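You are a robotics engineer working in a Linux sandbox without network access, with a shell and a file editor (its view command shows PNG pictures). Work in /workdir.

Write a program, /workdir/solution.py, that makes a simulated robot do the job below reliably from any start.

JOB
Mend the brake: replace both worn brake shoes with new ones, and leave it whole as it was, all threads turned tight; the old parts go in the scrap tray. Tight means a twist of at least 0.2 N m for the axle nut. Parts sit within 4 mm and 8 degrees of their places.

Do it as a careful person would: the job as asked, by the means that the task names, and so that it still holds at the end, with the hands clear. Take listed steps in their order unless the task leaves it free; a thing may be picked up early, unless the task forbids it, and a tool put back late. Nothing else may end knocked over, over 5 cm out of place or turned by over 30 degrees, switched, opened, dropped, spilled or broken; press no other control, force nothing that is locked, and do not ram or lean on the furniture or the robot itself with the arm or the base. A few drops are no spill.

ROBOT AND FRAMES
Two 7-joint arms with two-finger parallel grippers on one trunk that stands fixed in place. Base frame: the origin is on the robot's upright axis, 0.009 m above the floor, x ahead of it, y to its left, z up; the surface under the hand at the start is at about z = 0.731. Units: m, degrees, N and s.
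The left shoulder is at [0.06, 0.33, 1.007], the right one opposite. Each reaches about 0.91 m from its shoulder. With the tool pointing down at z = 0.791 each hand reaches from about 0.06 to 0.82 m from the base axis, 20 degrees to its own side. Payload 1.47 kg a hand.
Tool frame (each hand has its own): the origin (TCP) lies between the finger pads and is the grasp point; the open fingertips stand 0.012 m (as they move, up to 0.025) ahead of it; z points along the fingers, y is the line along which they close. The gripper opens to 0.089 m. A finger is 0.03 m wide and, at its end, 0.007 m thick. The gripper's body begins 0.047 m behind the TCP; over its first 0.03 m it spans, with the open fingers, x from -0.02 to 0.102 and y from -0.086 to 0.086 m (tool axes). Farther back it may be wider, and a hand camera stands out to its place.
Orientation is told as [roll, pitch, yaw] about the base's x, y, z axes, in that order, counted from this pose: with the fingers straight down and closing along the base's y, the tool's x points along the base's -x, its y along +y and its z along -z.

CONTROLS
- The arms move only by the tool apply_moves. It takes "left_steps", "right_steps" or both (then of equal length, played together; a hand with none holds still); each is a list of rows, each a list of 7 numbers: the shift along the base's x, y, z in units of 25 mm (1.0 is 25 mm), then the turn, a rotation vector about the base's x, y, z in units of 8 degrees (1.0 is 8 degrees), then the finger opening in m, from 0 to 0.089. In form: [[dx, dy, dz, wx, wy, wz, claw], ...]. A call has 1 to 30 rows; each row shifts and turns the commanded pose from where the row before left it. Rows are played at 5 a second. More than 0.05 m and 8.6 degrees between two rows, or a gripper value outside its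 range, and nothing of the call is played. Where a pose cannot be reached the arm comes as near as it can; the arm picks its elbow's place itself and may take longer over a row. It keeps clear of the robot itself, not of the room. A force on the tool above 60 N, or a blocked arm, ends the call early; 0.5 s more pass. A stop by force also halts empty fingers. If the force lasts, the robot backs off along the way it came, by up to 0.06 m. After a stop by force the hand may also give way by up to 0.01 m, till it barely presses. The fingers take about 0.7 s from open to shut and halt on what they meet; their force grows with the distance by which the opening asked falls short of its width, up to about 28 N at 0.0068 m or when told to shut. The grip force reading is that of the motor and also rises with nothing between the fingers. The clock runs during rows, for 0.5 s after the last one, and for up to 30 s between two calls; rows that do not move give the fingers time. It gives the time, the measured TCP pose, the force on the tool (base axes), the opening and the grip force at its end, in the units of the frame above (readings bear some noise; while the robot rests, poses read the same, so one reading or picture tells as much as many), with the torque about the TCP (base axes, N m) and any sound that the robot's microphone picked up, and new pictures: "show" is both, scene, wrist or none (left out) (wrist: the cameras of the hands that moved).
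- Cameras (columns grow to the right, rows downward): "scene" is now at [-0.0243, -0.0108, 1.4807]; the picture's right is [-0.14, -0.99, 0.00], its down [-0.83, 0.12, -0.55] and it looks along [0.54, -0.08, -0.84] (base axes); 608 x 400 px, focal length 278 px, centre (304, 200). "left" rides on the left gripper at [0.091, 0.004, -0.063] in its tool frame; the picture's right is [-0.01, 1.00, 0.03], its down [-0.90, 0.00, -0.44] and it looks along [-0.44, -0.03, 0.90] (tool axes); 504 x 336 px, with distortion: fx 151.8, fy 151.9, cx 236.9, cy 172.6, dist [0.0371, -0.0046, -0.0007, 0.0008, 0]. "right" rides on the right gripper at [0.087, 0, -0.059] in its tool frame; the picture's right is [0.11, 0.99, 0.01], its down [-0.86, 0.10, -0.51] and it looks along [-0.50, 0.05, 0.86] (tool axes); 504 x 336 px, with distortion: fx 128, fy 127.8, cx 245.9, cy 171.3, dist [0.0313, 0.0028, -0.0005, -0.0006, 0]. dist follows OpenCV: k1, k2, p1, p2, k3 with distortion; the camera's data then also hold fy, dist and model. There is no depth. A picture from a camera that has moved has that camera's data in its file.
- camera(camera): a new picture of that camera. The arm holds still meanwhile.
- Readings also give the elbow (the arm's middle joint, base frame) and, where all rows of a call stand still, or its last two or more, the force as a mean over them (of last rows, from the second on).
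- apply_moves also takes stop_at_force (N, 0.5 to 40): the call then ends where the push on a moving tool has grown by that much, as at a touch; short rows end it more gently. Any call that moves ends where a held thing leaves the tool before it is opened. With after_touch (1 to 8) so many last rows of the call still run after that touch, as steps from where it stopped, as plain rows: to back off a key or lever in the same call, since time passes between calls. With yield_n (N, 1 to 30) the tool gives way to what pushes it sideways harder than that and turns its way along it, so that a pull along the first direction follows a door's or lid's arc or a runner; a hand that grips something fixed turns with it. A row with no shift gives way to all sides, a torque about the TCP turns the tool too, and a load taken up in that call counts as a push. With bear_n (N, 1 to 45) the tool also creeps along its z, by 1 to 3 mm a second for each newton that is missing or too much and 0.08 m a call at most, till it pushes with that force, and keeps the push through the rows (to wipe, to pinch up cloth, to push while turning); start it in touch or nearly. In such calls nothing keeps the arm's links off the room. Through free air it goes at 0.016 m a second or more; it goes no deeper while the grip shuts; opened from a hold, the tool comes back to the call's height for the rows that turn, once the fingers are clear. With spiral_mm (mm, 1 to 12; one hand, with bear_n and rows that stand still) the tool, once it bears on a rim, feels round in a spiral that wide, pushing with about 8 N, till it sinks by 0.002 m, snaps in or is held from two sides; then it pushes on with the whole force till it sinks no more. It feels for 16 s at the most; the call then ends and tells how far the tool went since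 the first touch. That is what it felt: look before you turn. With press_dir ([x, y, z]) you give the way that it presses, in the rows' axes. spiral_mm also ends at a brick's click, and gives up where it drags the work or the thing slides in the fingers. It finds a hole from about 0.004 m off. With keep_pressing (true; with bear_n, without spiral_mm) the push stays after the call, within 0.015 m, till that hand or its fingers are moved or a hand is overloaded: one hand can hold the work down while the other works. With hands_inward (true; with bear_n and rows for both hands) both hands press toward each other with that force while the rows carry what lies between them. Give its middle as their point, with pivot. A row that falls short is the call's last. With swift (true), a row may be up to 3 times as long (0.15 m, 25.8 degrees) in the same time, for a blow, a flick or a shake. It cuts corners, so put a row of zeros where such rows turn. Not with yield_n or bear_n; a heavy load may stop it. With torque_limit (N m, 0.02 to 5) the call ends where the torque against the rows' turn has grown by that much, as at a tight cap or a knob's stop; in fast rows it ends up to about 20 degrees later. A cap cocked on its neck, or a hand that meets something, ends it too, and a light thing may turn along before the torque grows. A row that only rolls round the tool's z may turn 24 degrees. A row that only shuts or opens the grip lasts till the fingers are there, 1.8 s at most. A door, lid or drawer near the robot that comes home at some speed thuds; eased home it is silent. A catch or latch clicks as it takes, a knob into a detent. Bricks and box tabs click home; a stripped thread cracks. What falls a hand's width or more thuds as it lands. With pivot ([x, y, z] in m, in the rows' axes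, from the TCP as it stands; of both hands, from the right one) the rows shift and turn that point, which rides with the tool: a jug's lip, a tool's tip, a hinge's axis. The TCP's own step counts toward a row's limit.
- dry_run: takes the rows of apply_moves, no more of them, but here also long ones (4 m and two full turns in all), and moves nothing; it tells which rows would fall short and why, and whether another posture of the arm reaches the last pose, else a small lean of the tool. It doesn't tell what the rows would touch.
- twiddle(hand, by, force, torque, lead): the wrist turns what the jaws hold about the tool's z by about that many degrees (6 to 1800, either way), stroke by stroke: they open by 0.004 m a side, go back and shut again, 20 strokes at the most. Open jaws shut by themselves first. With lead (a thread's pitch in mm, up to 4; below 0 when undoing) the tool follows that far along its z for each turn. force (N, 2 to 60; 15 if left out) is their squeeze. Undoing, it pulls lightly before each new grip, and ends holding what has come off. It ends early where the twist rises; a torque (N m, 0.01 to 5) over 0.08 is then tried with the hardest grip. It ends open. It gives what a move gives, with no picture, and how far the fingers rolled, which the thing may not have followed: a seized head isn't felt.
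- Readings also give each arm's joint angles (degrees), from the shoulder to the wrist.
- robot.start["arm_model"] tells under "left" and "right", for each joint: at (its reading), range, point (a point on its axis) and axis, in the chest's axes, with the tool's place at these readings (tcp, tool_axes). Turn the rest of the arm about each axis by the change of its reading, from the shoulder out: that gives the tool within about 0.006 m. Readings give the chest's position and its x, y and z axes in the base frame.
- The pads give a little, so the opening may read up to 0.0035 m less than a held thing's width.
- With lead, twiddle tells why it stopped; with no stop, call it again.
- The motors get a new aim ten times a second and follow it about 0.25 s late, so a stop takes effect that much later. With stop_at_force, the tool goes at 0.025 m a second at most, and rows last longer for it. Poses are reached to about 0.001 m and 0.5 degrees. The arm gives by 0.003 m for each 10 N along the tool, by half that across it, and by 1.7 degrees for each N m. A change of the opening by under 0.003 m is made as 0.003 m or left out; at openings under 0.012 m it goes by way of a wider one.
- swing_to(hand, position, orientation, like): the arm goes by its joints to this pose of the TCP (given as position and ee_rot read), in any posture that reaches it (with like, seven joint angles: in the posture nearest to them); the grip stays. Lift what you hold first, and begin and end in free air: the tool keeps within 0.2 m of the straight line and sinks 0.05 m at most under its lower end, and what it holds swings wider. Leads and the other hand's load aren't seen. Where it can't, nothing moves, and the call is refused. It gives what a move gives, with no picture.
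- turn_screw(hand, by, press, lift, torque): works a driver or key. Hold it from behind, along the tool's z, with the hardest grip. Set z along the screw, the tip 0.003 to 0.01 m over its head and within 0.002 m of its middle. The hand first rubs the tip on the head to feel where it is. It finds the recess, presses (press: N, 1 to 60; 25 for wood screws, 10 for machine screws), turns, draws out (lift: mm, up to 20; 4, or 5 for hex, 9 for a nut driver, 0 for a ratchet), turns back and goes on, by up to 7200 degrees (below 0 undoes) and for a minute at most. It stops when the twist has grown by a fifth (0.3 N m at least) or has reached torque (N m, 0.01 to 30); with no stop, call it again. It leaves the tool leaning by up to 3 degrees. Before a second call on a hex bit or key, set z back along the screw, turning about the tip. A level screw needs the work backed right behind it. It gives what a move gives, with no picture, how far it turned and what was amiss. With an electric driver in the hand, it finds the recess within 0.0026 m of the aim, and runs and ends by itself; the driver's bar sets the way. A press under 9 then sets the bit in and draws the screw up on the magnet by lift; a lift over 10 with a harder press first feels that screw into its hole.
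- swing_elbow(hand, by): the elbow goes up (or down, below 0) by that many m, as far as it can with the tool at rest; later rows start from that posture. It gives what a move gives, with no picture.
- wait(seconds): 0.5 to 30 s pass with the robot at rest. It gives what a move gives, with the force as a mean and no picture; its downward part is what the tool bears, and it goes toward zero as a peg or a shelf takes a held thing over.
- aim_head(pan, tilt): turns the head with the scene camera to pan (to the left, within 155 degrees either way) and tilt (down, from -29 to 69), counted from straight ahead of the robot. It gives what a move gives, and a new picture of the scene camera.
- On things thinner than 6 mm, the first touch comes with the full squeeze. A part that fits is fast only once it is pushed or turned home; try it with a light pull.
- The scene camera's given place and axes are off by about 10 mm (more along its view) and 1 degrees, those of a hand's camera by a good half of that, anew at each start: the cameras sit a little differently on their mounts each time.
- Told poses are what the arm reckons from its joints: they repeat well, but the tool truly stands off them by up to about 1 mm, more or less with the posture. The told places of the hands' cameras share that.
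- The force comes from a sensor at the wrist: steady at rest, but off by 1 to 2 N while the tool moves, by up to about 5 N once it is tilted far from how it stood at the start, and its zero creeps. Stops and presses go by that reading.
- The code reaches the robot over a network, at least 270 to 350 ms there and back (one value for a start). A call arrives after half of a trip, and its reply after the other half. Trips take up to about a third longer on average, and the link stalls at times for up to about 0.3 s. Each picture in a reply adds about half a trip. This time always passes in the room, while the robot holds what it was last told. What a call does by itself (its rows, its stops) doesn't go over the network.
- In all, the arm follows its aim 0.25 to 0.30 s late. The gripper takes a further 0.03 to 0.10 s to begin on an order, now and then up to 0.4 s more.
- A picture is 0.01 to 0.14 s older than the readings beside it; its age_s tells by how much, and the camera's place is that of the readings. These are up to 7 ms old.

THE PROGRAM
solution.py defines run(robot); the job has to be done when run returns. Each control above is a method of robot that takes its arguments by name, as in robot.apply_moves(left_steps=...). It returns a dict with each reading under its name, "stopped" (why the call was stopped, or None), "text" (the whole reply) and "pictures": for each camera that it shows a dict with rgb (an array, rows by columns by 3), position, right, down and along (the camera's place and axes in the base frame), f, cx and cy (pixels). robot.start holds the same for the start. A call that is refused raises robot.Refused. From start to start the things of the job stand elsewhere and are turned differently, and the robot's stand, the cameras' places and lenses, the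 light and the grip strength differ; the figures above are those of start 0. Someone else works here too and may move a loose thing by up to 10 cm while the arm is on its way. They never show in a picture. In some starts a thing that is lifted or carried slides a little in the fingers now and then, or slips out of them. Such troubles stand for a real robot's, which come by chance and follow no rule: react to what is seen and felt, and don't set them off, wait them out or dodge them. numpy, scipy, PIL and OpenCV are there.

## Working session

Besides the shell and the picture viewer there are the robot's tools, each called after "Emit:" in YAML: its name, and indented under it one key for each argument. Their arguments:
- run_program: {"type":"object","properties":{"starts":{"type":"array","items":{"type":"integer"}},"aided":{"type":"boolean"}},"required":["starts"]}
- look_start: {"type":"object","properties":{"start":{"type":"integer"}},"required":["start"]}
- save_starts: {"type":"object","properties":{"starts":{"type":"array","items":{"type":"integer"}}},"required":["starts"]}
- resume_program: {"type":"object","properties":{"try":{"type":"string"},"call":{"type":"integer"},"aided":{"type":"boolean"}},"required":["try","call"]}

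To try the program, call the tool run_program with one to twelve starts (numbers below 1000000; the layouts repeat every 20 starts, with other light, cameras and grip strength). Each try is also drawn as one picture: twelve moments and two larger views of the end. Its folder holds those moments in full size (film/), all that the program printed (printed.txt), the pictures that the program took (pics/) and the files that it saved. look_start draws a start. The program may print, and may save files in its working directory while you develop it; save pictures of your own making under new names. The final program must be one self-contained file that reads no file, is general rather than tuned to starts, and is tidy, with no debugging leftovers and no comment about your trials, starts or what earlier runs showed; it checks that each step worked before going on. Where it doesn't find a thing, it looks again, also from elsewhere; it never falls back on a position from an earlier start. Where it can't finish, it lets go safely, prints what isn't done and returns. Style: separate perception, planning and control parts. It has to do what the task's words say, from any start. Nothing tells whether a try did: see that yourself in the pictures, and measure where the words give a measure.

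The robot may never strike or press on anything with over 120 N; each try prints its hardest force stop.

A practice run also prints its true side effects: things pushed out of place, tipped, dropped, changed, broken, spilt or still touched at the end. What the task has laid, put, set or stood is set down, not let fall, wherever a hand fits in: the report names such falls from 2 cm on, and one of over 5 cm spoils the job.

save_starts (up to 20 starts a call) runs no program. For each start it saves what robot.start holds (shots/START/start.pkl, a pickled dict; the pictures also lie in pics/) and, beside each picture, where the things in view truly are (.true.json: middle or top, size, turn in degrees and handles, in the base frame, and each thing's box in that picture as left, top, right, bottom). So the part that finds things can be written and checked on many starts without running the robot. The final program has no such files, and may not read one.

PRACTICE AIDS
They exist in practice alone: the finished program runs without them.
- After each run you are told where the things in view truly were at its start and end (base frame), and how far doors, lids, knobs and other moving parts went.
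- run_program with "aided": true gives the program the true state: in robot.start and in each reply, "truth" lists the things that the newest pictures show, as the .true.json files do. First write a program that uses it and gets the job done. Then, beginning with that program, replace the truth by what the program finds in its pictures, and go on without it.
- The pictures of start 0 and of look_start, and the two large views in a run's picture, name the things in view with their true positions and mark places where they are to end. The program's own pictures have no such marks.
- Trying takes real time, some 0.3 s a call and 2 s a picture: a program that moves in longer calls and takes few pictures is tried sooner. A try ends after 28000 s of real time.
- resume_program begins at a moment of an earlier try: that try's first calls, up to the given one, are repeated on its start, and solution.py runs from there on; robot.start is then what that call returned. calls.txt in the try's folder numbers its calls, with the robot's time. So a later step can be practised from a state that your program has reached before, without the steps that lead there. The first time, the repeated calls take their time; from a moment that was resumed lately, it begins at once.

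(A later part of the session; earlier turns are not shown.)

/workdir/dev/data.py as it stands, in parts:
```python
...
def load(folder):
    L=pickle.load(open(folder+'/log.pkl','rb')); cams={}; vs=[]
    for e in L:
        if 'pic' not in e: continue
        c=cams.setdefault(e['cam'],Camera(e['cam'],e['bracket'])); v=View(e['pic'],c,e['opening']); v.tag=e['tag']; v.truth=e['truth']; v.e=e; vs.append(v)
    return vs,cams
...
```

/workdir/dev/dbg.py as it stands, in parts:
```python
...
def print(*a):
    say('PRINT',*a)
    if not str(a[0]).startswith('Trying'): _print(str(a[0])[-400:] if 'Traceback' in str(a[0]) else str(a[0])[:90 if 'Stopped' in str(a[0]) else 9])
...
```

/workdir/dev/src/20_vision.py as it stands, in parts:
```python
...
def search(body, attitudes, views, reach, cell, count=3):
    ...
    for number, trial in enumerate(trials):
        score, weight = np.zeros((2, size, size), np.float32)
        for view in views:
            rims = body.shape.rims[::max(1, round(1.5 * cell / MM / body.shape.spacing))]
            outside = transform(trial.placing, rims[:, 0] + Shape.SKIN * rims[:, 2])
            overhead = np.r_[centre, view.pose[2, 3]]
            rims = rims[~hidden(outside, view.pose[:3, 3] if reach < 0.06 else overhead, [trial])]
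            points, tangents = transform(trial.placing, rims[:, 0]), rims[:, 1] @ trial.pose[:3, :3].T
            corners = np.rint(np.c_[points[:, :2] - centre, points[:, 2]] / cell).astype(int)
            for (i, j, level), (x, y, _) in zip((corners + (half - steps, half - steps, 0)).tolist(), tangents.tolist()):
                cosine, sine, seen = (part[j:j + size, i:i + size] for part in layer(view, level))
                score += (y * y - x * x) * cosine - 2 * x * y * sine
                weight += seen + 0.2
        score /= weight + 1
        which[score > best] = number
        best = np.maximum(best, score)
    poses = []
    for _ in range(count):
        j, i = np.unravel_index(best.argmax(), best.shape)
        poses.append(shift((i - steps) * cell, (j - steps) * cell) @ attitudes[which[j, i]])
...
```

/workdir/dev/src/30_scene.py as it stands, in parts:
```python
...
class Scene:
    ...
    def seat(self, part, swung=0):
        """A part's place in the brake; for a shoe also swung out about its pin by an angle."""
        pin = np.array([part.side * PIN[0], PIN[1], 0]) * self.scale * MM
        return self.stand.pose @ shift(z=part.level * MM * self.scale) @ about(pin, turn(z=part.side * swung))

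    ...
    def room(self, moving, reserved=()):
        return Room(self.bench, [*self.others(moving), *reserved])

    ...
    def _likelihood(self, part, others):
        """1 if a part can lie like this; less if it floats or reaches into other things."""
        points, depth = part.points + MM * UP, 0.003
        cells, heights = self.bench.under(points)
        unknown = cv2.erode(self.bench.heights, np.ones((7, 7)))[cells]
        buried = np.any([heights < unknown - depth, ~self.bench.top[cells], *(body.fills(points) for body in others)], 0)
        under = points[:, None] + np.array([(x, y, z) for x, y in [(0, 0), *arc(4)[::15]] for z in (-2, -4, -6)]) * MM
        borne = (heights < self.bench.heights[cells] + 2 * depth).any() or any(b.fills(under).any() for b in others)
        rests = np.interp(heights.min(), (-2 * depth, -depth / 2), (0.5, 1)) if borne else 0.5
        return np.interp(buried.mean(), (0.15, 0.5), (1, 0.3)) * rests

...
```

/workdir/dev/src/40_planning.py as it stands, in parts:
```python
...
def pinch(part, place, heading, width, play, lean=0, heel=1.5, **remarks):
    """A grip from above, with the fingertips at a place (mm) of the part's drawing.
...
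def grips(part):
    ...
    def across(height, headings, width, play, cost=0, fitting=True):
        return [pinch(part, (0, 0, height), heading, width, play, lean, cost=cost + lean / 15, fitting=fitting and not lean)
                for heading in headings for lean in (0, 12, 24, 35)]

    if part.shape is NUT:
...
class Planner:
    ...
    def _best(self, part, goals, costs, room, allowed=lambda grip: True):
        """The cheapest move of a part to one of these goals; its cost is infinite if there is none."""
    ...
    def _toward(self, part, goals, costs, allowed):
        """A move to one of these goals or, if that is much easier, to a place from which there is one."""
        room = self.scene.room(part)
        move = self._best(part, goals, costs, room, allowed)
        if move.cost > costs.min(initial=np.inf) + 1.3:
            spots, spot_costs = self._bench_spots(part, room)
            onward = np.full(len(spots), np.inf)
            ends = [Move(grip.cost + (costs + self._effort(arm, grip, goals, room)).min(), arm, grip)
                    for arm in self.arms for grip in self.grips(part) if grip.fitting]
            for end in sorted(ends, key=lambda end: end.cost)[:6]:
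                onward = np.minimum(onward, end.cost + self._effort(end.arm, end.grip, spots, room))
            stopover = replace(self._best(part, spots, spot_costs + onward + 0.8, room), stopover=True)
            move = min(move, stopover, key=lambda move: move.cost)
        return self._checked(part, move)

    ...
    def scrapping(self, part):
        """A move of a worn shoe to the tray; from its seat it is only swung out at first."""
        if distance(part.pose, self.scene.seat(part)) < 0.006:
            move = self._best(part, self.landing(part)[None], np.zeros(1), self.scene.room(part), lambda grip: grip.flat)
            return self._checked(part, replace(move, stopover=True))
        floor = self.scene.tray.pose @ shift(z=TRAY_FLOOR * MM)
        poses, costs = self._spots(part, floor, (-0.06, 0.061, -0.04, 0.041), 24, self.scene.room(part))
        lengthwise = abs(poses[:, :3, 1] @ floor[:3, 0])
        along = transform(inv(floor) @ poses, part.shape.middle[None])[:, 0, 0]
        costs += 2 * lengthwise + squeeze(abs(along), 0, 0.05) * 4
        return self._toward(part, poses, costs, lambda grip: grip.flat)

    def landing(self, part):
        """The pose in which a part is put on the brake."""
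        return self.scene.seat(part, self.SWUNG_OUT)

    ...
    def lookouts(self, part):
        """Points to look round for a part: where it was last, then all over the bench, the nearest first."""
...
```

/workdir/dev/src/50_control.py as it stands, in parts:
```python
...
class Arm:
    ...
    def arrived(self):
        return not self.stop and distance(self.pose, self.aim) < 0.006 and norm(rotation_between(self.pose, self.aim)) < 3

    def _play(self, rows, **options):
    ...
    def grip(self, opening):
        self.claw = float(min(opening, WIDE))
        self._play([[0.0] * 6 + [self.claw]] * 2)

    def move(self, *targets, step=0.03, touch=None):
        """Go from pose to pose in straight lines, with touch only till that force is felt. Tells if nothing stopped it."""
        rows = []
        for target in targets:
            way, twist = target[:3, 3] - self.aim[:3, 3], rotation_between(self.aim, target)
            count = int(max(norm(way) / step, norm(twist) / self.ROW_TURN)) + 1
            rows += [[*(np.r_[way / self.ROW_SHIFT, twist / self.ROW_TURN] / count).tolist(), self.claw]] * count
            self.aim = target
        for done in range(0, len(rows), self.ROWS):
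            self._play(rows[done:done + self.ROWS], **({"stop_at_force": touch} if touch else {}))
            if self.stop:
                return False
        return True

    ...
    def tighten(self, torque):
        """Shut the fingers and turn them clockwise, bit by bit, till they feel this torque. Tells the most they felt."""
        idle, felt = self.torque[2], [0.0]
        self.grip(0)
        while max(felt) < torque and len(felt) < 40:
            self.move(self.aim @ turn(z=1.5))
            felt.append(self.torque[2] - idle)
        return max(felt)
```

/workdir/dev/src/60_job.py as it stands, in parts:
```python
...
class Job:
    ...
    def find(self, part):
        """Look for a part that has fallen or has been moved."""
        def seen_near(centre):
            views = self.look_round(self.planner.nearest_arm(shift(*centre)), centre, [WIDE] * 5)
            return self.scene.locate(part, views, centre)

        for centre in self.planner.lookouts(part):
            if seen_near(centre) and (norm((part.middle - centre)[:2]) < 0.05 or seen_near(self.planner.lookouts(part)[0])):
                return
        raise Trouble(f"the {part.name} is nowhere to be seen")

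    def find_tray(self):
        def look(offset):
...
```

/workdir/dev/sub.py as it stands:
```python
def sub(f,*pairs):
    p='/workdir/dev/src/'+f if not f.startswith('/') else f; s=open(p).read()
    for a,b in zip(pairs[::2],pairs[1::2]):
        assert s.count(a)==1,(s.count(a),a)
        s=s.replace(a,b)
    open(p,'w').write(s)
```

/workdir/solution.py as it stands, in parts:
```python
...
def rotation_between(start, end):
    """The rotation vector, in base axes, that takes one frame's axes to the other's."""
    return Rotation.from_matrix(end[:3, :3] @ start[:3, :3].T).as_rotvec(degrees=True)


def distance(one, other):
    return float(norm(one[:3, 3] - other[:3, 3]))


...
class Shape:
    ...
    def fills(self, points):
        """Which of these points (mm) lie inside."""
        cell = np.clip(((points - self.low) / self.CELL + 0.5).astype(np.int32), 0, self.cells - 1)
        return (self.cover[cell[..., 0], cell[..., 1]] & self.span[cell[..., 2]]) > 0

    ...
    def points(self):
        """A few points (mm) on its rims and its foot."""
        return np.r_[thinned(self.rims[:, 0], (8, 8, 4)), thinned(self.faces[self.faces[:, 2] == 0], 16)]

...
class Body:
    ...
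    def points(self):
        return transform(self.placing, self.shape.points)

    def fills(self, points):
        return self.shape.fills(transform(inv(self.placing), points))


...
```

```bash
cd /workdir/dev; python - <<'E'
from sub import sub
sub('20_vision.py','''            corners = np.rint(np.c_[points[:, :2] - centre, points[:, 2]] / cell).astype(int)
            for (i, j, level), (x, y, _) in zip((corners + (half - steps, half - steps, 0)).tolist(), tangents.tolist()):
''','''            corners = np.rint(np.c_[points[:, :2] - centre, points[:, 2]] / cell).astype(int)
            corners[:, :2] += half - steps
            for (i, j, level), (x, y, _) in zip(corners.tolist(), tangents.tolist()):
''')
sub('30_scene.py','''        buried = np.any([heights < unknown - depth, ~self.bench.top[cells], *(body.fills(points) for body in others)], 0)
''','''        buried = np.any([heights < unknown - depth, ~self.bench.top[cells],
                         *(body.fills(points) for body in others)], 0)
''')
sub('40_planning.py','''        return [pinch(part, (0, 0, height), heading, width, play, lean, cost=cost + lean / 15, fitting=fitting and not lean)
''','''        return [pinch(part, (0, 0, height), heading, width, play, lean,
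                      cost=cost + lean / 15, fitting=fitting and not lean)
''','''            move = self._best(part, self.landing(part)[None], np.zeros(1), self.scene.room(part), lambda grip: grip.flat)
''','''            move = self._best(part, self.landing(part)[None], np.zeros(1), room, lambda grip: grip.flat)
''','''        if distance(part.pose, self.scene.seat(part)) < 0.006:
''','''        room = self.scene.room(part)
        if distance(part.pose, self.scene.seat(part)) < 0.006:
''','''(-0.06, 0.061, -0.04, 0.041), 24, self.scene.room(part))''','''(-0.06, 0.061, -0.04, 0.041), 24, room)''')
sub('50_control.py','''        return not self.stop and distance(self.pose, self.aim) < 0.006 and norm(rotation_between(self.pose, self.aim)) < 3
''','''        near = distance(self.pose, self.aim) < 0.006 and norm(rotation_between(self.pose, self.aim)) < 3
        return near and not self.stop
''','''"""Go from pose to pose in straight lines, with touch only till that force is felt. Tells if nothing stopped it."""''',
'''"""Go straight from pose to pose; with touch, only till that force is felt. Tells if nothing stopped it."""''',
'''"""Shut the fingers and turn them clockwise, bit by bit, till they feel this torque. Tells the most they felt."""''',
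'''"""Shut the fingers and turn them clockwise bit by bit till they feel this torque. Tells the most felt."""''')
sub('60_job.py','''        for centre in self.planner.lookouts(part):
            if seen_near(centre) and (norm((part.middle - centre)[:2]) < 0.05 or seen_near(self.planner.lookouts(part)[0])):
                return
''','''        for centre in self.planner.lookouts(part):
            if seen_near(centre):
                well_in_view = norm((part.middle - centre)[:2]) < 0.05
                if well_in_view or seen_near(self.planner.lookouts(part)[0]):
                    return
''')
E
awk 'length>120{print FILENAME":"FNR}' src/*.py; cat src/*.py > ../solution.py; python -c "import ast;ast.parse(open('/workdir/solution.py').read())"; tail -c 200 ../solution.py | cat -A | tail -5; grep -n "truth\|open(\|pickle\|imwrite" ../solution.py; cp ../solution.py /workdir/dev/final_a.py
```

```text
worn shoes lie in the scrap tray.")$
    except (Trouble, Setback, robot.Refused) as trouble:$
        print(f"Stopped: {trouble}. Not done: {'; '.join(name for name, _ in steps)}.")$
    job.withdraw()$
```

Emit:
run_program:
  starts: [93,94,95,96,97,98,99,100,101,102,103,104]
  aided: false

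```text
start 93: the program ran to its end; ended at 1283 s after 415 calls; force stops 0; side effects: none; picture: runs/040_start93/film.png
truly, at the start (base frame, m): new brake shoe middle [0.438, -0.237, 0.754], turned 64.0 degrees; new brake shoe middle [0.605, -0.101, 0.754], turned -75.0 degrees; ribbed alloy drum middle [0.538, -0.002, 0.805], turned -82.0 degrees; axle washer middle [0.538, -0.002, 0.836], turned -82.0 degrees; axle nut middle [0.538, -0.002, 0.845], turned -98.0 degrees; scrap top [0.517, 0.199, 0.746], turned -73.0 degrees; cylinder barrel middle [0.529, -0.363, 0.785], turned -112.0 degrees; scrap tray middle [0.517, 0.199, 0.756], turned -73.0 degrees
truly, at the end (base frame, m): ribbed alloy drum middle [0.538, -0.003, 0.805], turned -82.0 degrees; axle washer middle [0.538, -0.002, 0.836], turned -52.0 degrees; axle nut middle [0.538, -0.002, 0.843], turned -177.0 degrees; worn brake shoe middle [0.507, 0.238, 0.758], turned 100.0 degrees; worn brake shoe middle [0.531, 0.151, 0.758], turned 110.0 degrees; scrap top [0.517, 0.199, 0.746], turned -73.0 degrees; head washer middle [0.472, -0.513, 0.774], turned -82.0 degrees; head washer middle [0.478, -0.561, 0.774], turned -82.0 degrees; head washer middle [0.485, -0.608, 0.774], turned -82.0 degrees; dowel pin middle [0.528, -0.554, 0.767], turned -82.0 degrees; cylinder barrel middle [0.529, -0.363, 0.785], turned -112.0 degrees; spark plug middle [0.534, -0.602, 0.785], turned -82.0 degrees
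The brake has its new shoes and is closed tight; the worn shoes lie in the scrap tray.

start 94: the program ran to its end; ended at 1267 s after 385 calls; force stops 0; side effects: none; picture: runs/040_start94/film.png
truly, at the start (base frame, m): new brake shoe middle [0.48, -0.248, 0.754], turned -90.0 degrees; new brake shoe middle [0.425, -0.14, 0.754], turned -68.0 degrees; ribbed alloy drum middle [0.452, 0.007, 0.809], turned -89.0 degrees; axle washer middle [0.452, 0.007, 0.842], turned -89.0 degrees; axle nut middle [0.452, 0.007, 0.852], turned -3.0 degrees; scrap top [0.441, 0.219, 0.746], turned -92.0 degrees; scrap tray middle [0.441, 0.219, 0.756], turned -92.0 degrees; cylinder barrel middle [0.328, -0.385, 0.782], turned -85.0 degrees; cylinder head middle [0.484, -0.404, 0.764], turned -104.0 degrees
truly, at the end (base frame, m): ribbed alloy drum middle [0.451, 0.007, 0.809], turned -89.0 degrees; axle washer middle [0.451, 0.007, 0.842], turned 62.0 degrees; axle nut middle [0.452, 0.007, 0.85], turned -106.0 degrees; worn brake shoe middle [0.443, 0.268, 0.758], turned -88.0 degrees; worn brake shoe middle [0.439, 0.179, 0.758], turned 88.0 degrees; scrap top [0.441, 0.219, 0.746], turned -92.0 degrees; head washer middle [0.323, -0.492, 0.774], turned -89.0 degrees; head washer middle [0.324, -0.54, 0.774], turned -89.0 degrees; cylinder barrel middle [0.328, -0.385, 0.782], turned -85.0 degrees; head washer middle [0.325, -0.588, 0.774], turned -89.0 degrees; spark plug middle [0.375, -0.588, 0.785], turned -89.0 degrees; reed valve middle [0.377, -0.684, 0.764], turned -89.0 degrees; cylinder head middle [0.484, -0.404, 0.764], turned -104.0 degrees
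The brake has its new shoes and is closed tight; the worn shoes lie in the scrap tray.

start 95: the program ran to its end; ended at 1281 s after 439 calls; force stops 0; side effects: none; picture: runs/040_start95/film.png
truly, at the start (base frame, m): new brake shoe middle [0.643, -0.228, 0.757], turned -69.0 degrees; new brake shoe middle [0.593, -0.114, 0.757], turned -72.0 degrees; ribbed alloy drum middle [0.581, 0.011, 0.811], turned -79.0 degrees; axle washer middle [0.581, 0.011, 0.845], turned -79.0 degrees; axle nut middle [0.581, 0.011, 0.855], turned -137.0 degrees; scrap top [0.537, 0.211, 0.749], turned -80.0 degrees; scrap tray middle [0.537, 0.211, 0.758], turned -80.0 degrees; cylinder barrel middle [0.554, -0.34, 0.786], turned -38.0 degrees
truly, at the end (base frame, m): ribbed alloy drum middle [0.581, 0.011, 0.811], turned -79.0 degrees; axle washer middle [0.581, 0.011, 0.845], turned -89.0 degrees; axle nut middle [0.581, 0.011, 0.852], turned -39.0 degrees; worn brake shoe middle [0.529, 0.261, 0.761], turned -79.0 degrees; worn brake shoe middle [0.545, 0.161, 0.761], turned 98.0 degrees; scrap top [0.537, 0.211, 0.749], turned -80.0 degrees; head washer middle [0.539, -0.503, 0.777], turned -79.0 degrees; head washer middle [0.548, -0.55, 0.777], turned -79.0 degrees; head washer middle [0.557, -0.598, 0.777], turned -79.0 degrees; cylinder barrel middle [0.554, -0.34, 0.786], turned -38.0 degrees
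Trying again: the washer is not where it was.
The brake has its new shoes and is closed tight; the worn shoes lie in the scrap tray.

start 96: the program ran to its end; ended at 1328 s after 435 calls; force stops 0; side effects: none; picture: runs/040_start96/film.png
truly, at the start (base frame, m): new brake shoe middle [0.589, -0.192, 0.759], turned 100.0 degrees; new brake shoe middle [0.631, -0.068, 0.759], turned -67.0 degrees; ribbed alloy drum middle [0.559, 0.043, 0.81], turned -75.0 degrees; axle washer middle [0.559, 0.043, 0.842], turned -75.0 degrees; axle nut middle [0.559, 0.043, 0.851], turned -53.0 degrees; scrap top [0.511, 0.245, 0.752], turned -72.0 degrees; scrap tray middle [0.511, 0.245, 0.763], turned -72.0 degrees; cylinder barrel middle [0.552, -0.332, 0.789], turned -93.0 degrees
truly, at the end (base frame, m): ribbed alloy drum middle [0.56, 0.043, 0.81], turned -76.0 degrees; axle washer middle [0.559, 0.044, 0.841], turned 8.0 degrees; axle nut middle [0.559, 0.043, 0.849], turned -77.0 degrees; worn brake shoe middle [0.528, 0.198, 0.763], turned 106.0 degrees; worn brake shoe middle [0.498, 0.284, 0.763], turned 101.0 degrees; scrap top [0.511, 0.245, 0.752], turned -72.0 degrees; head washer middle [0.553, -0.472, 0.779], turned -75.0 degrees; head washer middle [0.565, -0.518, 0.779], turned -75.0 degrees; head washer middle [0.577, -0.565, 0.779], turned -75.0 degrees; cylinder barrel middle [0.552, -0.332, 0.789], turned -93.0 degrees
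Trying again: the new left shoe is not where it was.
The brake has its new shoes and is closed tight; the worn shoes lie in the scrap tray.

start 97: the program ran to its end; ended at 1366 s after 441 calls; force stops 0; side effects: none; picture: runs/040_start97/film.png
truly, at the start (base frame, m): new brake shoe middle [0.435, -0.191, 0.75], turned -20.0 degrees; new brake shoe middle [0.532, -0.079, 0.75], turned -105.0 degrees; ribbed alloy drum middle [0.51, 0.09, 0.801], turned -81.0 degrees; axle washer middle [0.51, 0.09, 0.832], turned -81.0 degrees; axle nut middle [0.51, 0.09, 0.842], turned 62.0 degrees; scrap top [0.492, 0.29, 0.742], turned -73.0 degrees; scrap tray middle [0.492, 0.29, 0.752], turned -73.0 degrees; cylinder barrel middle [0.5, -0.308, 0.777], turned -80.0 degrees
truly, at the end (base frame, m): ribbed alloy drum middle [0.51, 0.09, 0.801], turned -81.0 degrees; axle washer middle [0.51, 0.09, 0.832], turned -22.0 degrees; axle nut middle [0.51, 0.09, 0.839], turned -3.0 degrees; worn brake shoe middle [0.506, 0.251, 0.754], turned 102.0 degrees; worn brake shoe middle [0.48, 0.327, 0.754], turned 113.0 degrees; scrap top [0.492, 0.29, 0.742], turned -73.0 degrees; head washer middle [0.461, -0.469, 0.77], turned -81.0 degrees; head washer middle [0.454, -0.422, 0.77], turned -81.0 degrees; head washer middle [0.469, -0.517, 0.77], turned -81.0 degrees; spark plug middle [0.518, -0.509, 0.781], turned -81.0 degrees; dowel pin middle [0.511, -0.462, 0.763], turned -81.0 degrees; cylinder barrel middle [0.5, -0.308, 0.777], turned -80.0 degrees; reed valve middle [0.533, -0.604, 0.761], turned -81.0 degrees; scrap tray middle [0.492, 0.29, 0.752], turned -73.0 degrees
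Trying again: the drum is not where it was.
The brake has its new shoes and is closed tight; the worn shoes lie in the scrap tray.

start 98: the program ran to its end; ended at 1330 s after 419 calls; force stops 0; side effects: none; picture: runs/040_start98/film.png
truly, at the start (base frame, m): new brake shoe middle [0.683, -0.215, 0.743], turned 95.0 degrees; new brake shoe middle [0.623, -0.106, 0.743], turned -80.0 degrees; ribbed alloy drum middle [0.667, 0.01, 0.798], turned -81.0 degrees; axle washer middle [0.667, 0.01, 0.832], turned -81.0 degrees; axle nut middle [0.667, 0.01, 0.842], turned 108.0 degrees; scrap top [0.638, 0.222, 0.736], turned -84.0 degrees; scrap tray middle [0.638, 0.222, 0.746], turned -84.0 degrees; cylinder barrel middle [0.619, -0.363, 0.772], turned -100.0 degrees
truly, at the end (base frame, m): ribbed alloy drum middle [0.667, 0.01, 0.798], turned -81.0 degrees; axle washer middle [0.668, 0.01, 0.832], turned 99.0 degrees; axle nut middle [0.667, 0.01, 0.839], turned -63.0 degrees; worn brake shoe middle [0.643, 0.274, 0.747], turned -80.0 degrees; worn brake shoe middle [0.643, 0.172, 0.747], turned 98.0 degrees; scrap top [0.638, 0.222, 0.736], turned -84.0 degrees
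The brake has its new shoes and is closed tight; the worn shoes lie in the scrap tray.

start 99: the program ran to its end; ended at 1313 s after 420 calls; force stops 0; side effects: none; picture: runs/040_start99/film.png
truly, at the start (base frame, m): new brake shoe middle [0.605, -0.21, 0.756], turned 179.0 degrees; new brake shoe middle [0.439, -0.125, 0.756], turned -74.0 degrees; ribbed alloy drum middle [0.531, 0.028, 0.807], turned -86.0 degrees; axle washer middle [0.531, 0.028, 0.839], turned -86.0 degrees; axle nut middle [0.531, 0.028, 0.848], turned -96.0 degrees; scrap top [0.485, 0.238, 0.749], turned -69.0 degrees; cylinder barrel middle [0.494, -0.367, 0.784], turned -69.0 degrees; scrap tray middle [0.485, 0.238, 0.759], turned -69.0 degrees; head washer middle [0.431, -0.477, 0.776], turned -86.0 degrees; cylinder head middle [0.66, -0.38, 0.767], turned -109.0 degrees; head washer middle [0.435, -0.525, 0.776], turned -86.0 degrees; dowel pin middle [0.485, -0.522, 0.769], turned -86.0 degrees
truly, at the end (base frame, m): ribbed alloy drum middle [0.531, 0.029, 0.807], turned -86.0 degrees; axle washer middle [0.532, 0.028, 0.839], turned -56.0 degrees; axle nut middle [0.531, 0.028, 0.847], turned -7.0 degrees; worn brake shoe middle [0.457, 0.279, 0.76], turned -69.0 degrees; worn brake shoe middle [0.498, 0.199, 0.76], turned 107.0 degrees; scrap top [0.485, 0.238, 0.749], turned -69.0 degrees; head washer middle [0.431, -0.477, 0.776], turned -86.0 degrees; head washer middle [0.435, -0.525, 0.776], turned -86.0 degrees; head washer middle [0.438, -0.573, 0.776], turned -86.0 degrees; dowel pin middle [0.481, -0.474, 0.769], turned -86.0 degrees; dowel pin middle [0.485, -0.522, 0.769], turned -86.0 degrees; spark plug middle [0.488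, -0.569, 0.787], turned -86.0 degrees; cylinder barrel middle [0.494, -0.367, 0.784], turned -69.0 degrees; reed valve middle [0.495, -0.665, 0.767], turned -86.0 degrees
Trying again: the axle nut slipped out of the fingers.
The brake has its new shoes and is closed tight; the worn shoes lie in the scrap tray.

start 100: the program ran to its end; ended at 1354 s after 412 calls; force stops 0; side effects: none; picture: runs/040_start100/film.png
truly, at the start (base frame, m): new brake shoe middle [0.349, -0.26, 0.743], turned -124.0 degrees; new brake shoe middle [0.379, -0.156, 0.743], turned -112.0 degrees; ribbed alloy drum middle [0.483, 0.0, 0.797], turned -92.0 degrees; axle washer middle [0.483, 0.0, 0.83], turned -92.0 degrees; axle nut middle [0.483, 0.0, 0.84], turned 61.0 degrees; scrap top [0.485, 0.204, 0.735], turned -104.0 degrees; scrap tray middle [0.485, 0.204, 0.744], turned -104.0 degrees; cylinder barrel middle [0.336, -0.381, 0.77], turned -101.0 degrees
truly, at the end (base frame, m): ribbed alloy drum middle [0.484, 0.001, 0.797], turned -91.0 degrees; axle washer middle [0.484, 0.001, 0.83], turned -2.0 degrees; axle nut middle [0.483, 0.0, 0.838], turned -61.0 degrees; worn brake shoe middle [0.497, 0.253, 0.746], turned -105.0 degrees; worn brake shoe middle [0.48, 0.165, 0.746], turned -108.0 degrees; scrap top [0.485, 0.204, 0.735], turned -104.0 degrees; head washer middle [0.333, -0.493, 0.762], turned -92.0 degrees; head washer middle [0.332, -0.541, 0.762], turned -92.0 degrees; cylinder barrel middle [0.336, -0.381, 0.77], turned -101.0 degrees; head washer middle [0.33, -0.589, 0.762], turned -92.0 degrees; spark plug middle [0.38, -0.59, 0.773], turned -92.0 degrees; reed valve middle [0.378, -0.686, 0.753], turned -92.0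 degrees; cylinder head middle [0.513, -0.348, 0.753], turned -82.0 degrees
The brake has its new shoes and is closed tight; the worn shoes lie in the scrap tray.

start 101: the program ran to its end; ended at 1207 s after 388 calls; force stops 0; side effects: none; picture: runs/040_start101/film.png
truly, at the start (base frame, m): new brake shoe middle [0.562, -0.285, 0.756], turned -84.0 degrees; new brake shoe middle [0.393, -0.12, 0.756], turned -82.0 degrees; ribbed alloy drum middle [0.508, -0.027, 0.81], turned -95.0 degrees; axle washer middle [0.508, -0.027, 0.844], turned -95.0 degrees; axle nut middle [0.508, -0.027, 0.854], turned 36.0 degrees; scrap top [0.519, 0.182, 0.748], turned -109.0 degrees; scrap tray middle [0.519, 0.182, 0.759], turned -109.0 degrees; cylinder barrel middle [0.379, -0.347, 0.784], turned -92.0 degrees; cylinder head middle [0.504, -0.462, 0.766], turned -115.0 degrees; dowel pin middle [0.376, -0.513, 0.768], turned -95.0 degrees; head washer middle [0.326, -0.509, 0.776], turned -95.0 degrees; brake leaflet middle [0.805, 0.021, 0.879], turned -81.0 degrees
truly, at the end (base frame, m): ribbed alloy drum middle [0.508, -0.026, 0.81], turned -96.0 degrees; axle washer middle [0.508, -0.026, 0.844], turned 55.0 degrees; axle nut middle [0.508, -0.027, 0.852], turned 64.0 degrees; worn brake shoe middle [0.533, 0.22, 0.76], turned 69.0 degrees; worn brake shoe middle [0.506, 0.144, 0.76], turned 69.0 degrees; scrap top [0.519, 0.182, 0.748], turned -109.0 degrees; head washer middle [0.326, -0.509, 0.776], turned -95.0 degrees; head washer middle [0.321, -0.557, 0.776], turned -95.0 degrees; head washer middle [0.317, -0.604, 0.776], turned -95.0 degrees; spark plug middle [0.367, -0.609, 0.787], turned -95.0 degrees;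 cylinder barrel middle [0.379, -0.347, 0.784], turned -92.0 degrees; cylinder head middle [0.504, -0.462, 0.766], turned -115.0 degrees; reed valve middle [0.358, -0.705, 0.766], turned -95.0 degrees
The brake has its new shoes and is closed tight; the worn shoes lie in the scrap tray.

start 102: the program ran to its end; ended at 1381 s after 432 calls; force stops 0; side effects: none; picture: runs/040_start102/film.png
truly, at the start (base frame, m): new brake shoe middle [0.482, -0.306, 0.752], turned -54.0 degrees; new brake shoe middle [0.454, -0.206, 0.752], turned -88.0 degrees; ribbed alloy drum middle [0.433, -0.068, 0.805], turned -90.0 degrees; axle washer middle [0.433, -0.068, 0.838], turned -90.0 degrees; axle nut middle [0.433, -0.068, 0.848], turned -51.0 degrees; scrap top [0.424, 0.139, 0.744], turned -98.0 degrees; scrap tray middle [0.424, 0.139, 0.754], turned -98.0 degrees; cylinder barrel middle [0.285, -0.468, 0.78], turned -78.0 degrees; brake leaflet middle [0.69, -0.141, 0.864], turned -100.0 degrees
truly, at the end (base frame, m): ribbed alloy drum middle [0.433, -0.068, 0.805], turned -90.0 degrees; axle washer middle [0.433, -0.068, 0.838], turned -60.0 degrees; axle nut middle [0.433, -0.068, 0.846], turned -137.0 degrees; worn brake shoe middle [0.416, 0.09, 0.756], turned -101.0 degrees; worn brake shoe middle [0.43, 0.189, 0.756], turned 88.0 degrees; scrap top [0.424, 0.139, 0.744], turned -98.0 degrees; cylinder barrel middle [0.285, -0.468, 0.78], turned -78.0 degrees; head washer middle [0.297, -0.565, 0.772], turned -90.0 degrees; head washer middle [0.297, -0.613, 0.772], turned -90.0 degrees; head washer middle [0.297, -0.661, 0.772], turned -90.0 degrees; spark plug middle [0.347, -0.661, 0.783], turned -90.0 degrees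; cylinder head middle [0.54, -0.471, 0.762], turned -67.0 degrees; reed valve middle [0.347, -0.757, 0.762], turned -90.0 degrees
Trying again: the new right shoe is not where it was.
The brake has its new shoes and is closed tight; the worn shoes lie in the scrap tray.

start 103: the program ran to its end; ended at 1317 s after 428 calls; force stops 0; side effects: none; picture: runs/040_start103/film.png
truly, at the start (base frame, m): new brake shoe middle [0.406, -0.155, 0.759], turned -119.0 degrees; new brake shoe middle [0.471, -0.047, 0.759], turned -70.0 degrees; ribbed alloy drum middle [0.546, 0.099, 0.812], turned -89.0 degrees; axle washer middle [0.546, 0.099, 0.845], turned -89.0 degrees; axle nut middle [0.546, 0.099, 0.854], turned 44.0 degrees; scrap top [0.52, 0.312, 0.751], turned -100.0 degrees; scrap tray middle [0.52, 0.312, 0.761], turned -100.0 degrees; cylinder barrel middle [0.446, -0.278, 0.788], turned -64.0 degrees; cylinder head middle [0.613, -0.223, 0.769], turned -74.0 degrees
truly, at the end (base frame, m): ribbed alloy drum middle [0.546, 0.099, 0.812], turned -89.0 degrees; axle washer middle [0.546, 0.098, 0.845], turned 1.0 degrees; axle nut middle [0.546, 0.099, 0.852], turned -153.0 degrees; worn brake shoe middle [0.523, 0.261, 0.763], turned 76.0 degrees; worn brake shoe middle [0.527, 0.351, 0.763], turned 88.0 degrees; scrap top [0.52, 0.312, 0.751], turned -100.0 degrees; head washer middle [0.416, -0.496, 0.779], turned -89.0 degrees; head washer middle [0.415, -0.448, 0.779], turned -89.0 degrees; head washer middle [0.415, -0.4, 0.779], turned -89.0 degrees; spark plug middle [0.466, -0.495, 0.79], turned -89.0 degrees; dowel pin middle [0.465, -0.447, 0.771], turned -89.0 degrees; dowel pin middle [0.465, -0.399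, 0.771], turned -89.0 degrees; reed valve middle [0.467, -0.591, 0.769], turned -89.0 degrees; cylinder barrel middle [0.446, -0.278, 0.788], turned -64.0 degrees; scrap tray middle [0.52, 0.312, 0.761], turned -100.0 degrees
The brake has its new shoes and is closed tight; the worn shoes lie in the scrap tray.

start 104: the program ran to its end; ended at 1300 s after 435 calls; force stops 0; side effects: none; picture: runs/040_start104/film.png
truly, at the start (base frame, m): new brake shoe middle [0.457, -0.208, 0.752], turned 76.0 degrees; new brake shoe middle [0.603, -0.104, 0.752], turned -65.0 degrees; ribbed alloy drum middle [0.576, 0.042, 0.807], turned -94.0 degrees; axle washer middle [0.576, 0.042, 0.84], turned -94.0 degrees; axle nut middle [0.576, 0.042, 0.852], turned -80.0 degrees; scrap top [0.587, 0.241, 0.745], turned -91.0 degrees; scrap tray middle [0.587, 0.241, 0.756], turned -91.0 degrees; cylinder barrel middle [0.454, -0.335, 0.783], turned -94.0 degrees; head washer middle [0.406, -0.444, 0.772], turned -94.0 degrees
truly, at the end (base frame, m): ribbed alloy drum middle [0.576, 0.042, 0.807], turned -94.0 degrees; axle washer middle [0.576, 0.043, 0.84], turned -94.0 degrees; axle nut middle [0.576, 0.042, 0.848], turned -154.0 degrees; worn brake shoe middle [0.586, 0.29, 0.757], turned -92.0 degrees; worn brake shoe middle [0.616, 0.213, 0.757], turned 83.0 degrees; scrap top [0.587, 0.241, 0.745], turned -91.0 degrees; head washer middle [0.403, -0.492, 0.772], turned -94.0 degrees; head washer middle [0.399, -0.54, 0.772], turned -94.0 degrees; head washer middle [0.406, -0.444, 0.772], turned -94.0 degrees; spark plug middle [0.449, -0.544, 0.783], turned -94.0 degrees; dowel pin middle [0.452, -0.496, 0.765], turned -94.0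 degrees; cylinder barrel middle [0.454, -0.335, 0.783], turned -94.0 degrees; reed valve middle [0.443, -0.639, 0.763], turned -94.0 degrees
The brake has its new shoes and is closed tight; the worn shoes lie in the scrap tray.
```

```bash
cd /workdir/runs/040_start99; ls; ls film; ls pics | tail -40 | tr '\n' ' '; tail -40 calls.txt | cut -c1-220
```

```text
calls.txt
film
film.png
pics
printed.txt
solution.py
00_0s.png
01_19s.png
02_51s.png
03_103s.png
04_132s.png
05_282s.png
06_402s.png
07_506s.png
08_631s.png
09_873s.png
10_1076s.png
11_1313s.png
335_left.json 335_left.png 344_left.json 344_left.png 351_right.json 351_right.png 353_right.json 353_right.png 362_right.json 362_right.png 368_right.json 368_right.png 373_right.json 373_right.png 375_right.json 375_right.png 384_right.json 384_right.png 391_right.json 391_right.png 399_left.json 399_left.png 401_left.json 401_left.png 411_left.json 411_left.png 416_left.json 416_left.png 422_left.json 422_left.png 427_left.json 427_left.png 429_left.json 429_left.png 439_left.json 439_left.png 460_left.json 460_left.png 465_left.json 465_left.png 381 1059.5 s apply_moves
382 1061.2 s swing_to
383 1062.9 s swing_to
384 1064.2 s apply_moves
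385 1064.6 s camera
386 1070.5 s apply_moves
387 1070.8 s camera
388 1072.3 s apply_moves
389 1075.2 s apply_moves
390 1076.3 s apply_moves
391 1078.0 s apply_moves
392 1080.3 s apply_moves
393 1090.7 s apply_moves
394 1092.2 s apply_moves
395 1093.5 s apply_moves
396 1093.8 s camera
397 1095.6 s apply_moves
398 1098.2 s apply_moves
399 1099.8 s apply_moves
400 1110.1 s apply_moves
401 1148.8 s twiddle
402 1149.9 s apply_moves
403 1189.0 s twiddle
404 1190.2 s apply_moves
405 1229.7 s twiddle
406 1230.8 s apply_moves
407 1270.3 s twiddle
408 1271.4 s apply_moves
409 1296.4 s twiddle
410 1298.0 s apply_moves
411 1299.1 s apply_moves
412 1300.6 s apply_moves
413 1302.3 s apply_moves
414 1302.7 s camera
415 1304.2 s apply_moves
416 1306.2 s swing_to
417 1307.8 s swing_to
418 1309.5 s apply_moves
419 1309.9 s camera
420 1312.9 s swing_to
```

View /workdir/runs/040_start99/film.png

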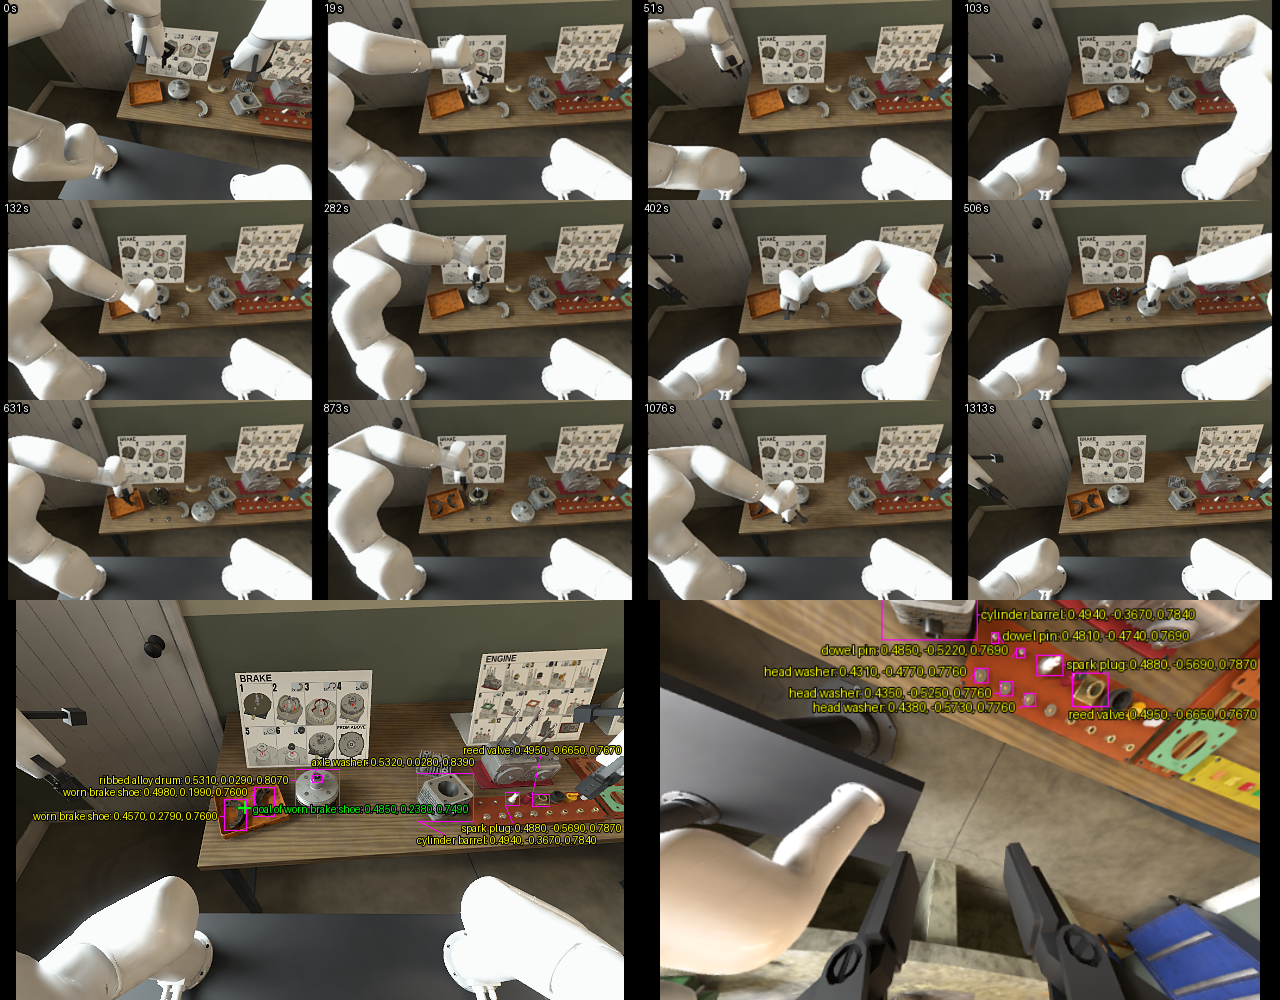

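```bash
cd /workdir/dev; python - <<'E'
import json,cv2,numpy as np,glob
drum={93:(.538,-.002,.805),94:(.452,.007,.809),95:(.581,.011,.811),96:(.559,.043,.81),97:(.51,.09,.801),98:(.667,.01,.798),99:(.531,.028,.807),100:(.483,0,.797),101:(.508,-.027,.81),102:(.433,-.068,.805),103:(.546,.099,.812),104:(.576,.042,.807)}
ims=[]
for s,d in drum.items():
    c=[]
    for f in sorted(glob.glob(f'/workdir/runs/040_start{s}/pics/*.json')):
        j=json.load(open(f)); p=np.array(j['position'])-d
        if np.hypot(*p[:2])<0.11 and 0.085<p[2]<0.112: c.append((f,j))
    f,j=c[-1]; im=cv2.imread(f[:-4]+'png')
    v=np.array(d)-(0,0,.015)-j['position']; u=np.array([v@j['right'],v@j['down']])/(v@j['along'])*j['f']+(j['cx'],j['cy'])
    h=j['f']*0.62; z=400/(2*h)
    im=cv2.warpAffine(im,np.array([[z,0,-(u[0]-h)*z],[0,z,-(u[1]-h*.85)*z]]),(400,400),flags=cv2.INTER_CUBIC)
    im=((im/255)**0.75*255).astype('u1'); cv2.putText(im,f'{s} {f.split("/")[-1][:-5]}',(4,16),0,0.55,(0,255,255),1); ims.append(im)
    calls=[l.split() for l in open(f'/workdir/runs/040_start{s}/calls.txt')]
    k=max(i for i,l in enumerate(calls) if l[-1]=='twiddle'); print(s,'twiddles at end',sum(l[-1]=='twiddle' for l in calls[-40:]),'moves after',[l[-1] for l in calls[k+1:]].index('camera'))
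cv2.imwrite('m.png',np.vstack([np.hstack(ims[i:i+4]) for i in range(0,12,4)]))
E
```

```text
93 twiddles at end 5 moves after 4
94 twiddles at end 5 moves after 4
95 twiddles at end 4 moves after 4
96 twiddles at end 4 moves after 5
97 twiddles at end 5 moves after 6
98 twiddles at end 5 moves after 4
99 twiddles at end 5 moves after 4
100 twiddles at end 5 moves after 4
101 twiddles at end 5 moves after 5
102 twiddles at end 5 moves after 5
103 twiddles at end 5 moves after 5
104 twiddles at end 5 moves after 5
```

View /workdir/dev/m.png

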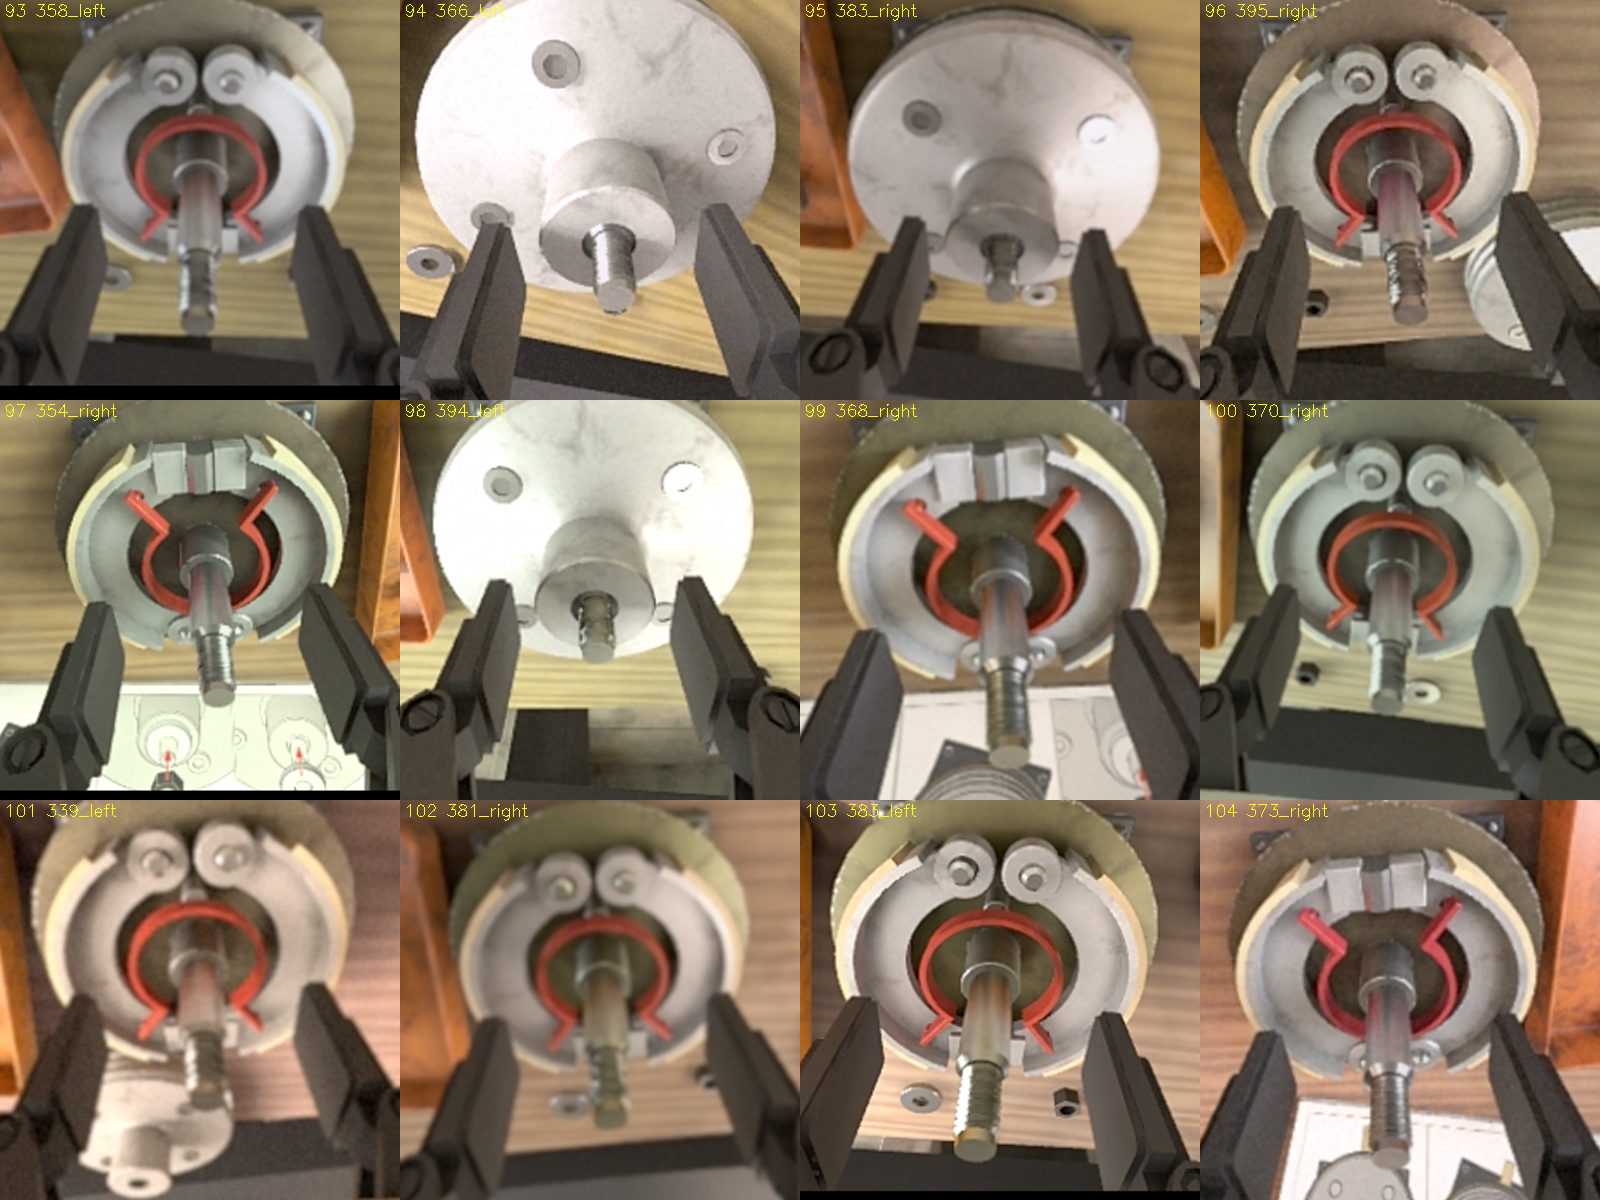

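```bash
cd /workdir/dev; cat > inside.py <<'E'
import json,cv2,numpy as np,glob,sys
def inside(run,drum,nc=4,size=330):
    ims=[]
    for s,d in drum.items():
        c=[]
        for f in sorted(glob.glob(f'/workdir/runs/{run}_start{s}/pics/*.json')):
            j=json.load(open(f)); p=np.array(j['position'])-d
            if np.hypot(*p[:2])<0.11 and 0.08<p[2]<0.112:
                im=cv2.imread(f[:-4]+'png')
                v=np.array(d)-(0,0,.015)-j['position']; u=np.array([v@j['right'],v@j['down']])/(v@j['along'])*j['f']+(j['cx'],j['cy'])
                h=j['f']*0.62; z=size/(2*h)
                im=cv2.warpAffine(im,np.array([[z,0,-(u[0]-h)*z],[0,z,-(u[1]-h*.85)*z]]),(size,size),flags=cv2.INTER_CUBIC)
                m=im[size//4:size*3//5,size//3:size*2//3].astype(float)
                if (m[...,2]>1.7*m[...,1]+10).mean()>0.03: c.append((f,im))
        f,im=c[-1]
        im=((im/255)**0.75*255).astype('u1'); cv2.putText(im,f'{s} {f.split("/")[-1][:-5]}',(4,16),0,0.55,(0,255,255),1); ims.append(im)
    while len(ims)%nc: ims.append(ims[0]*0)
    cv2.imwrite('/workdir/dev/m.png',np.vstack([np.hstack(ims[i:i+nc]) for i in range(0,len(ims),nc)]))
E
python -c "
from inside import inside
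inside('040',{94:(.452,.007,.809),95:(.581,.011,.811),98:(.667,.01,.798)},3)"
```

```text
(no output)
```

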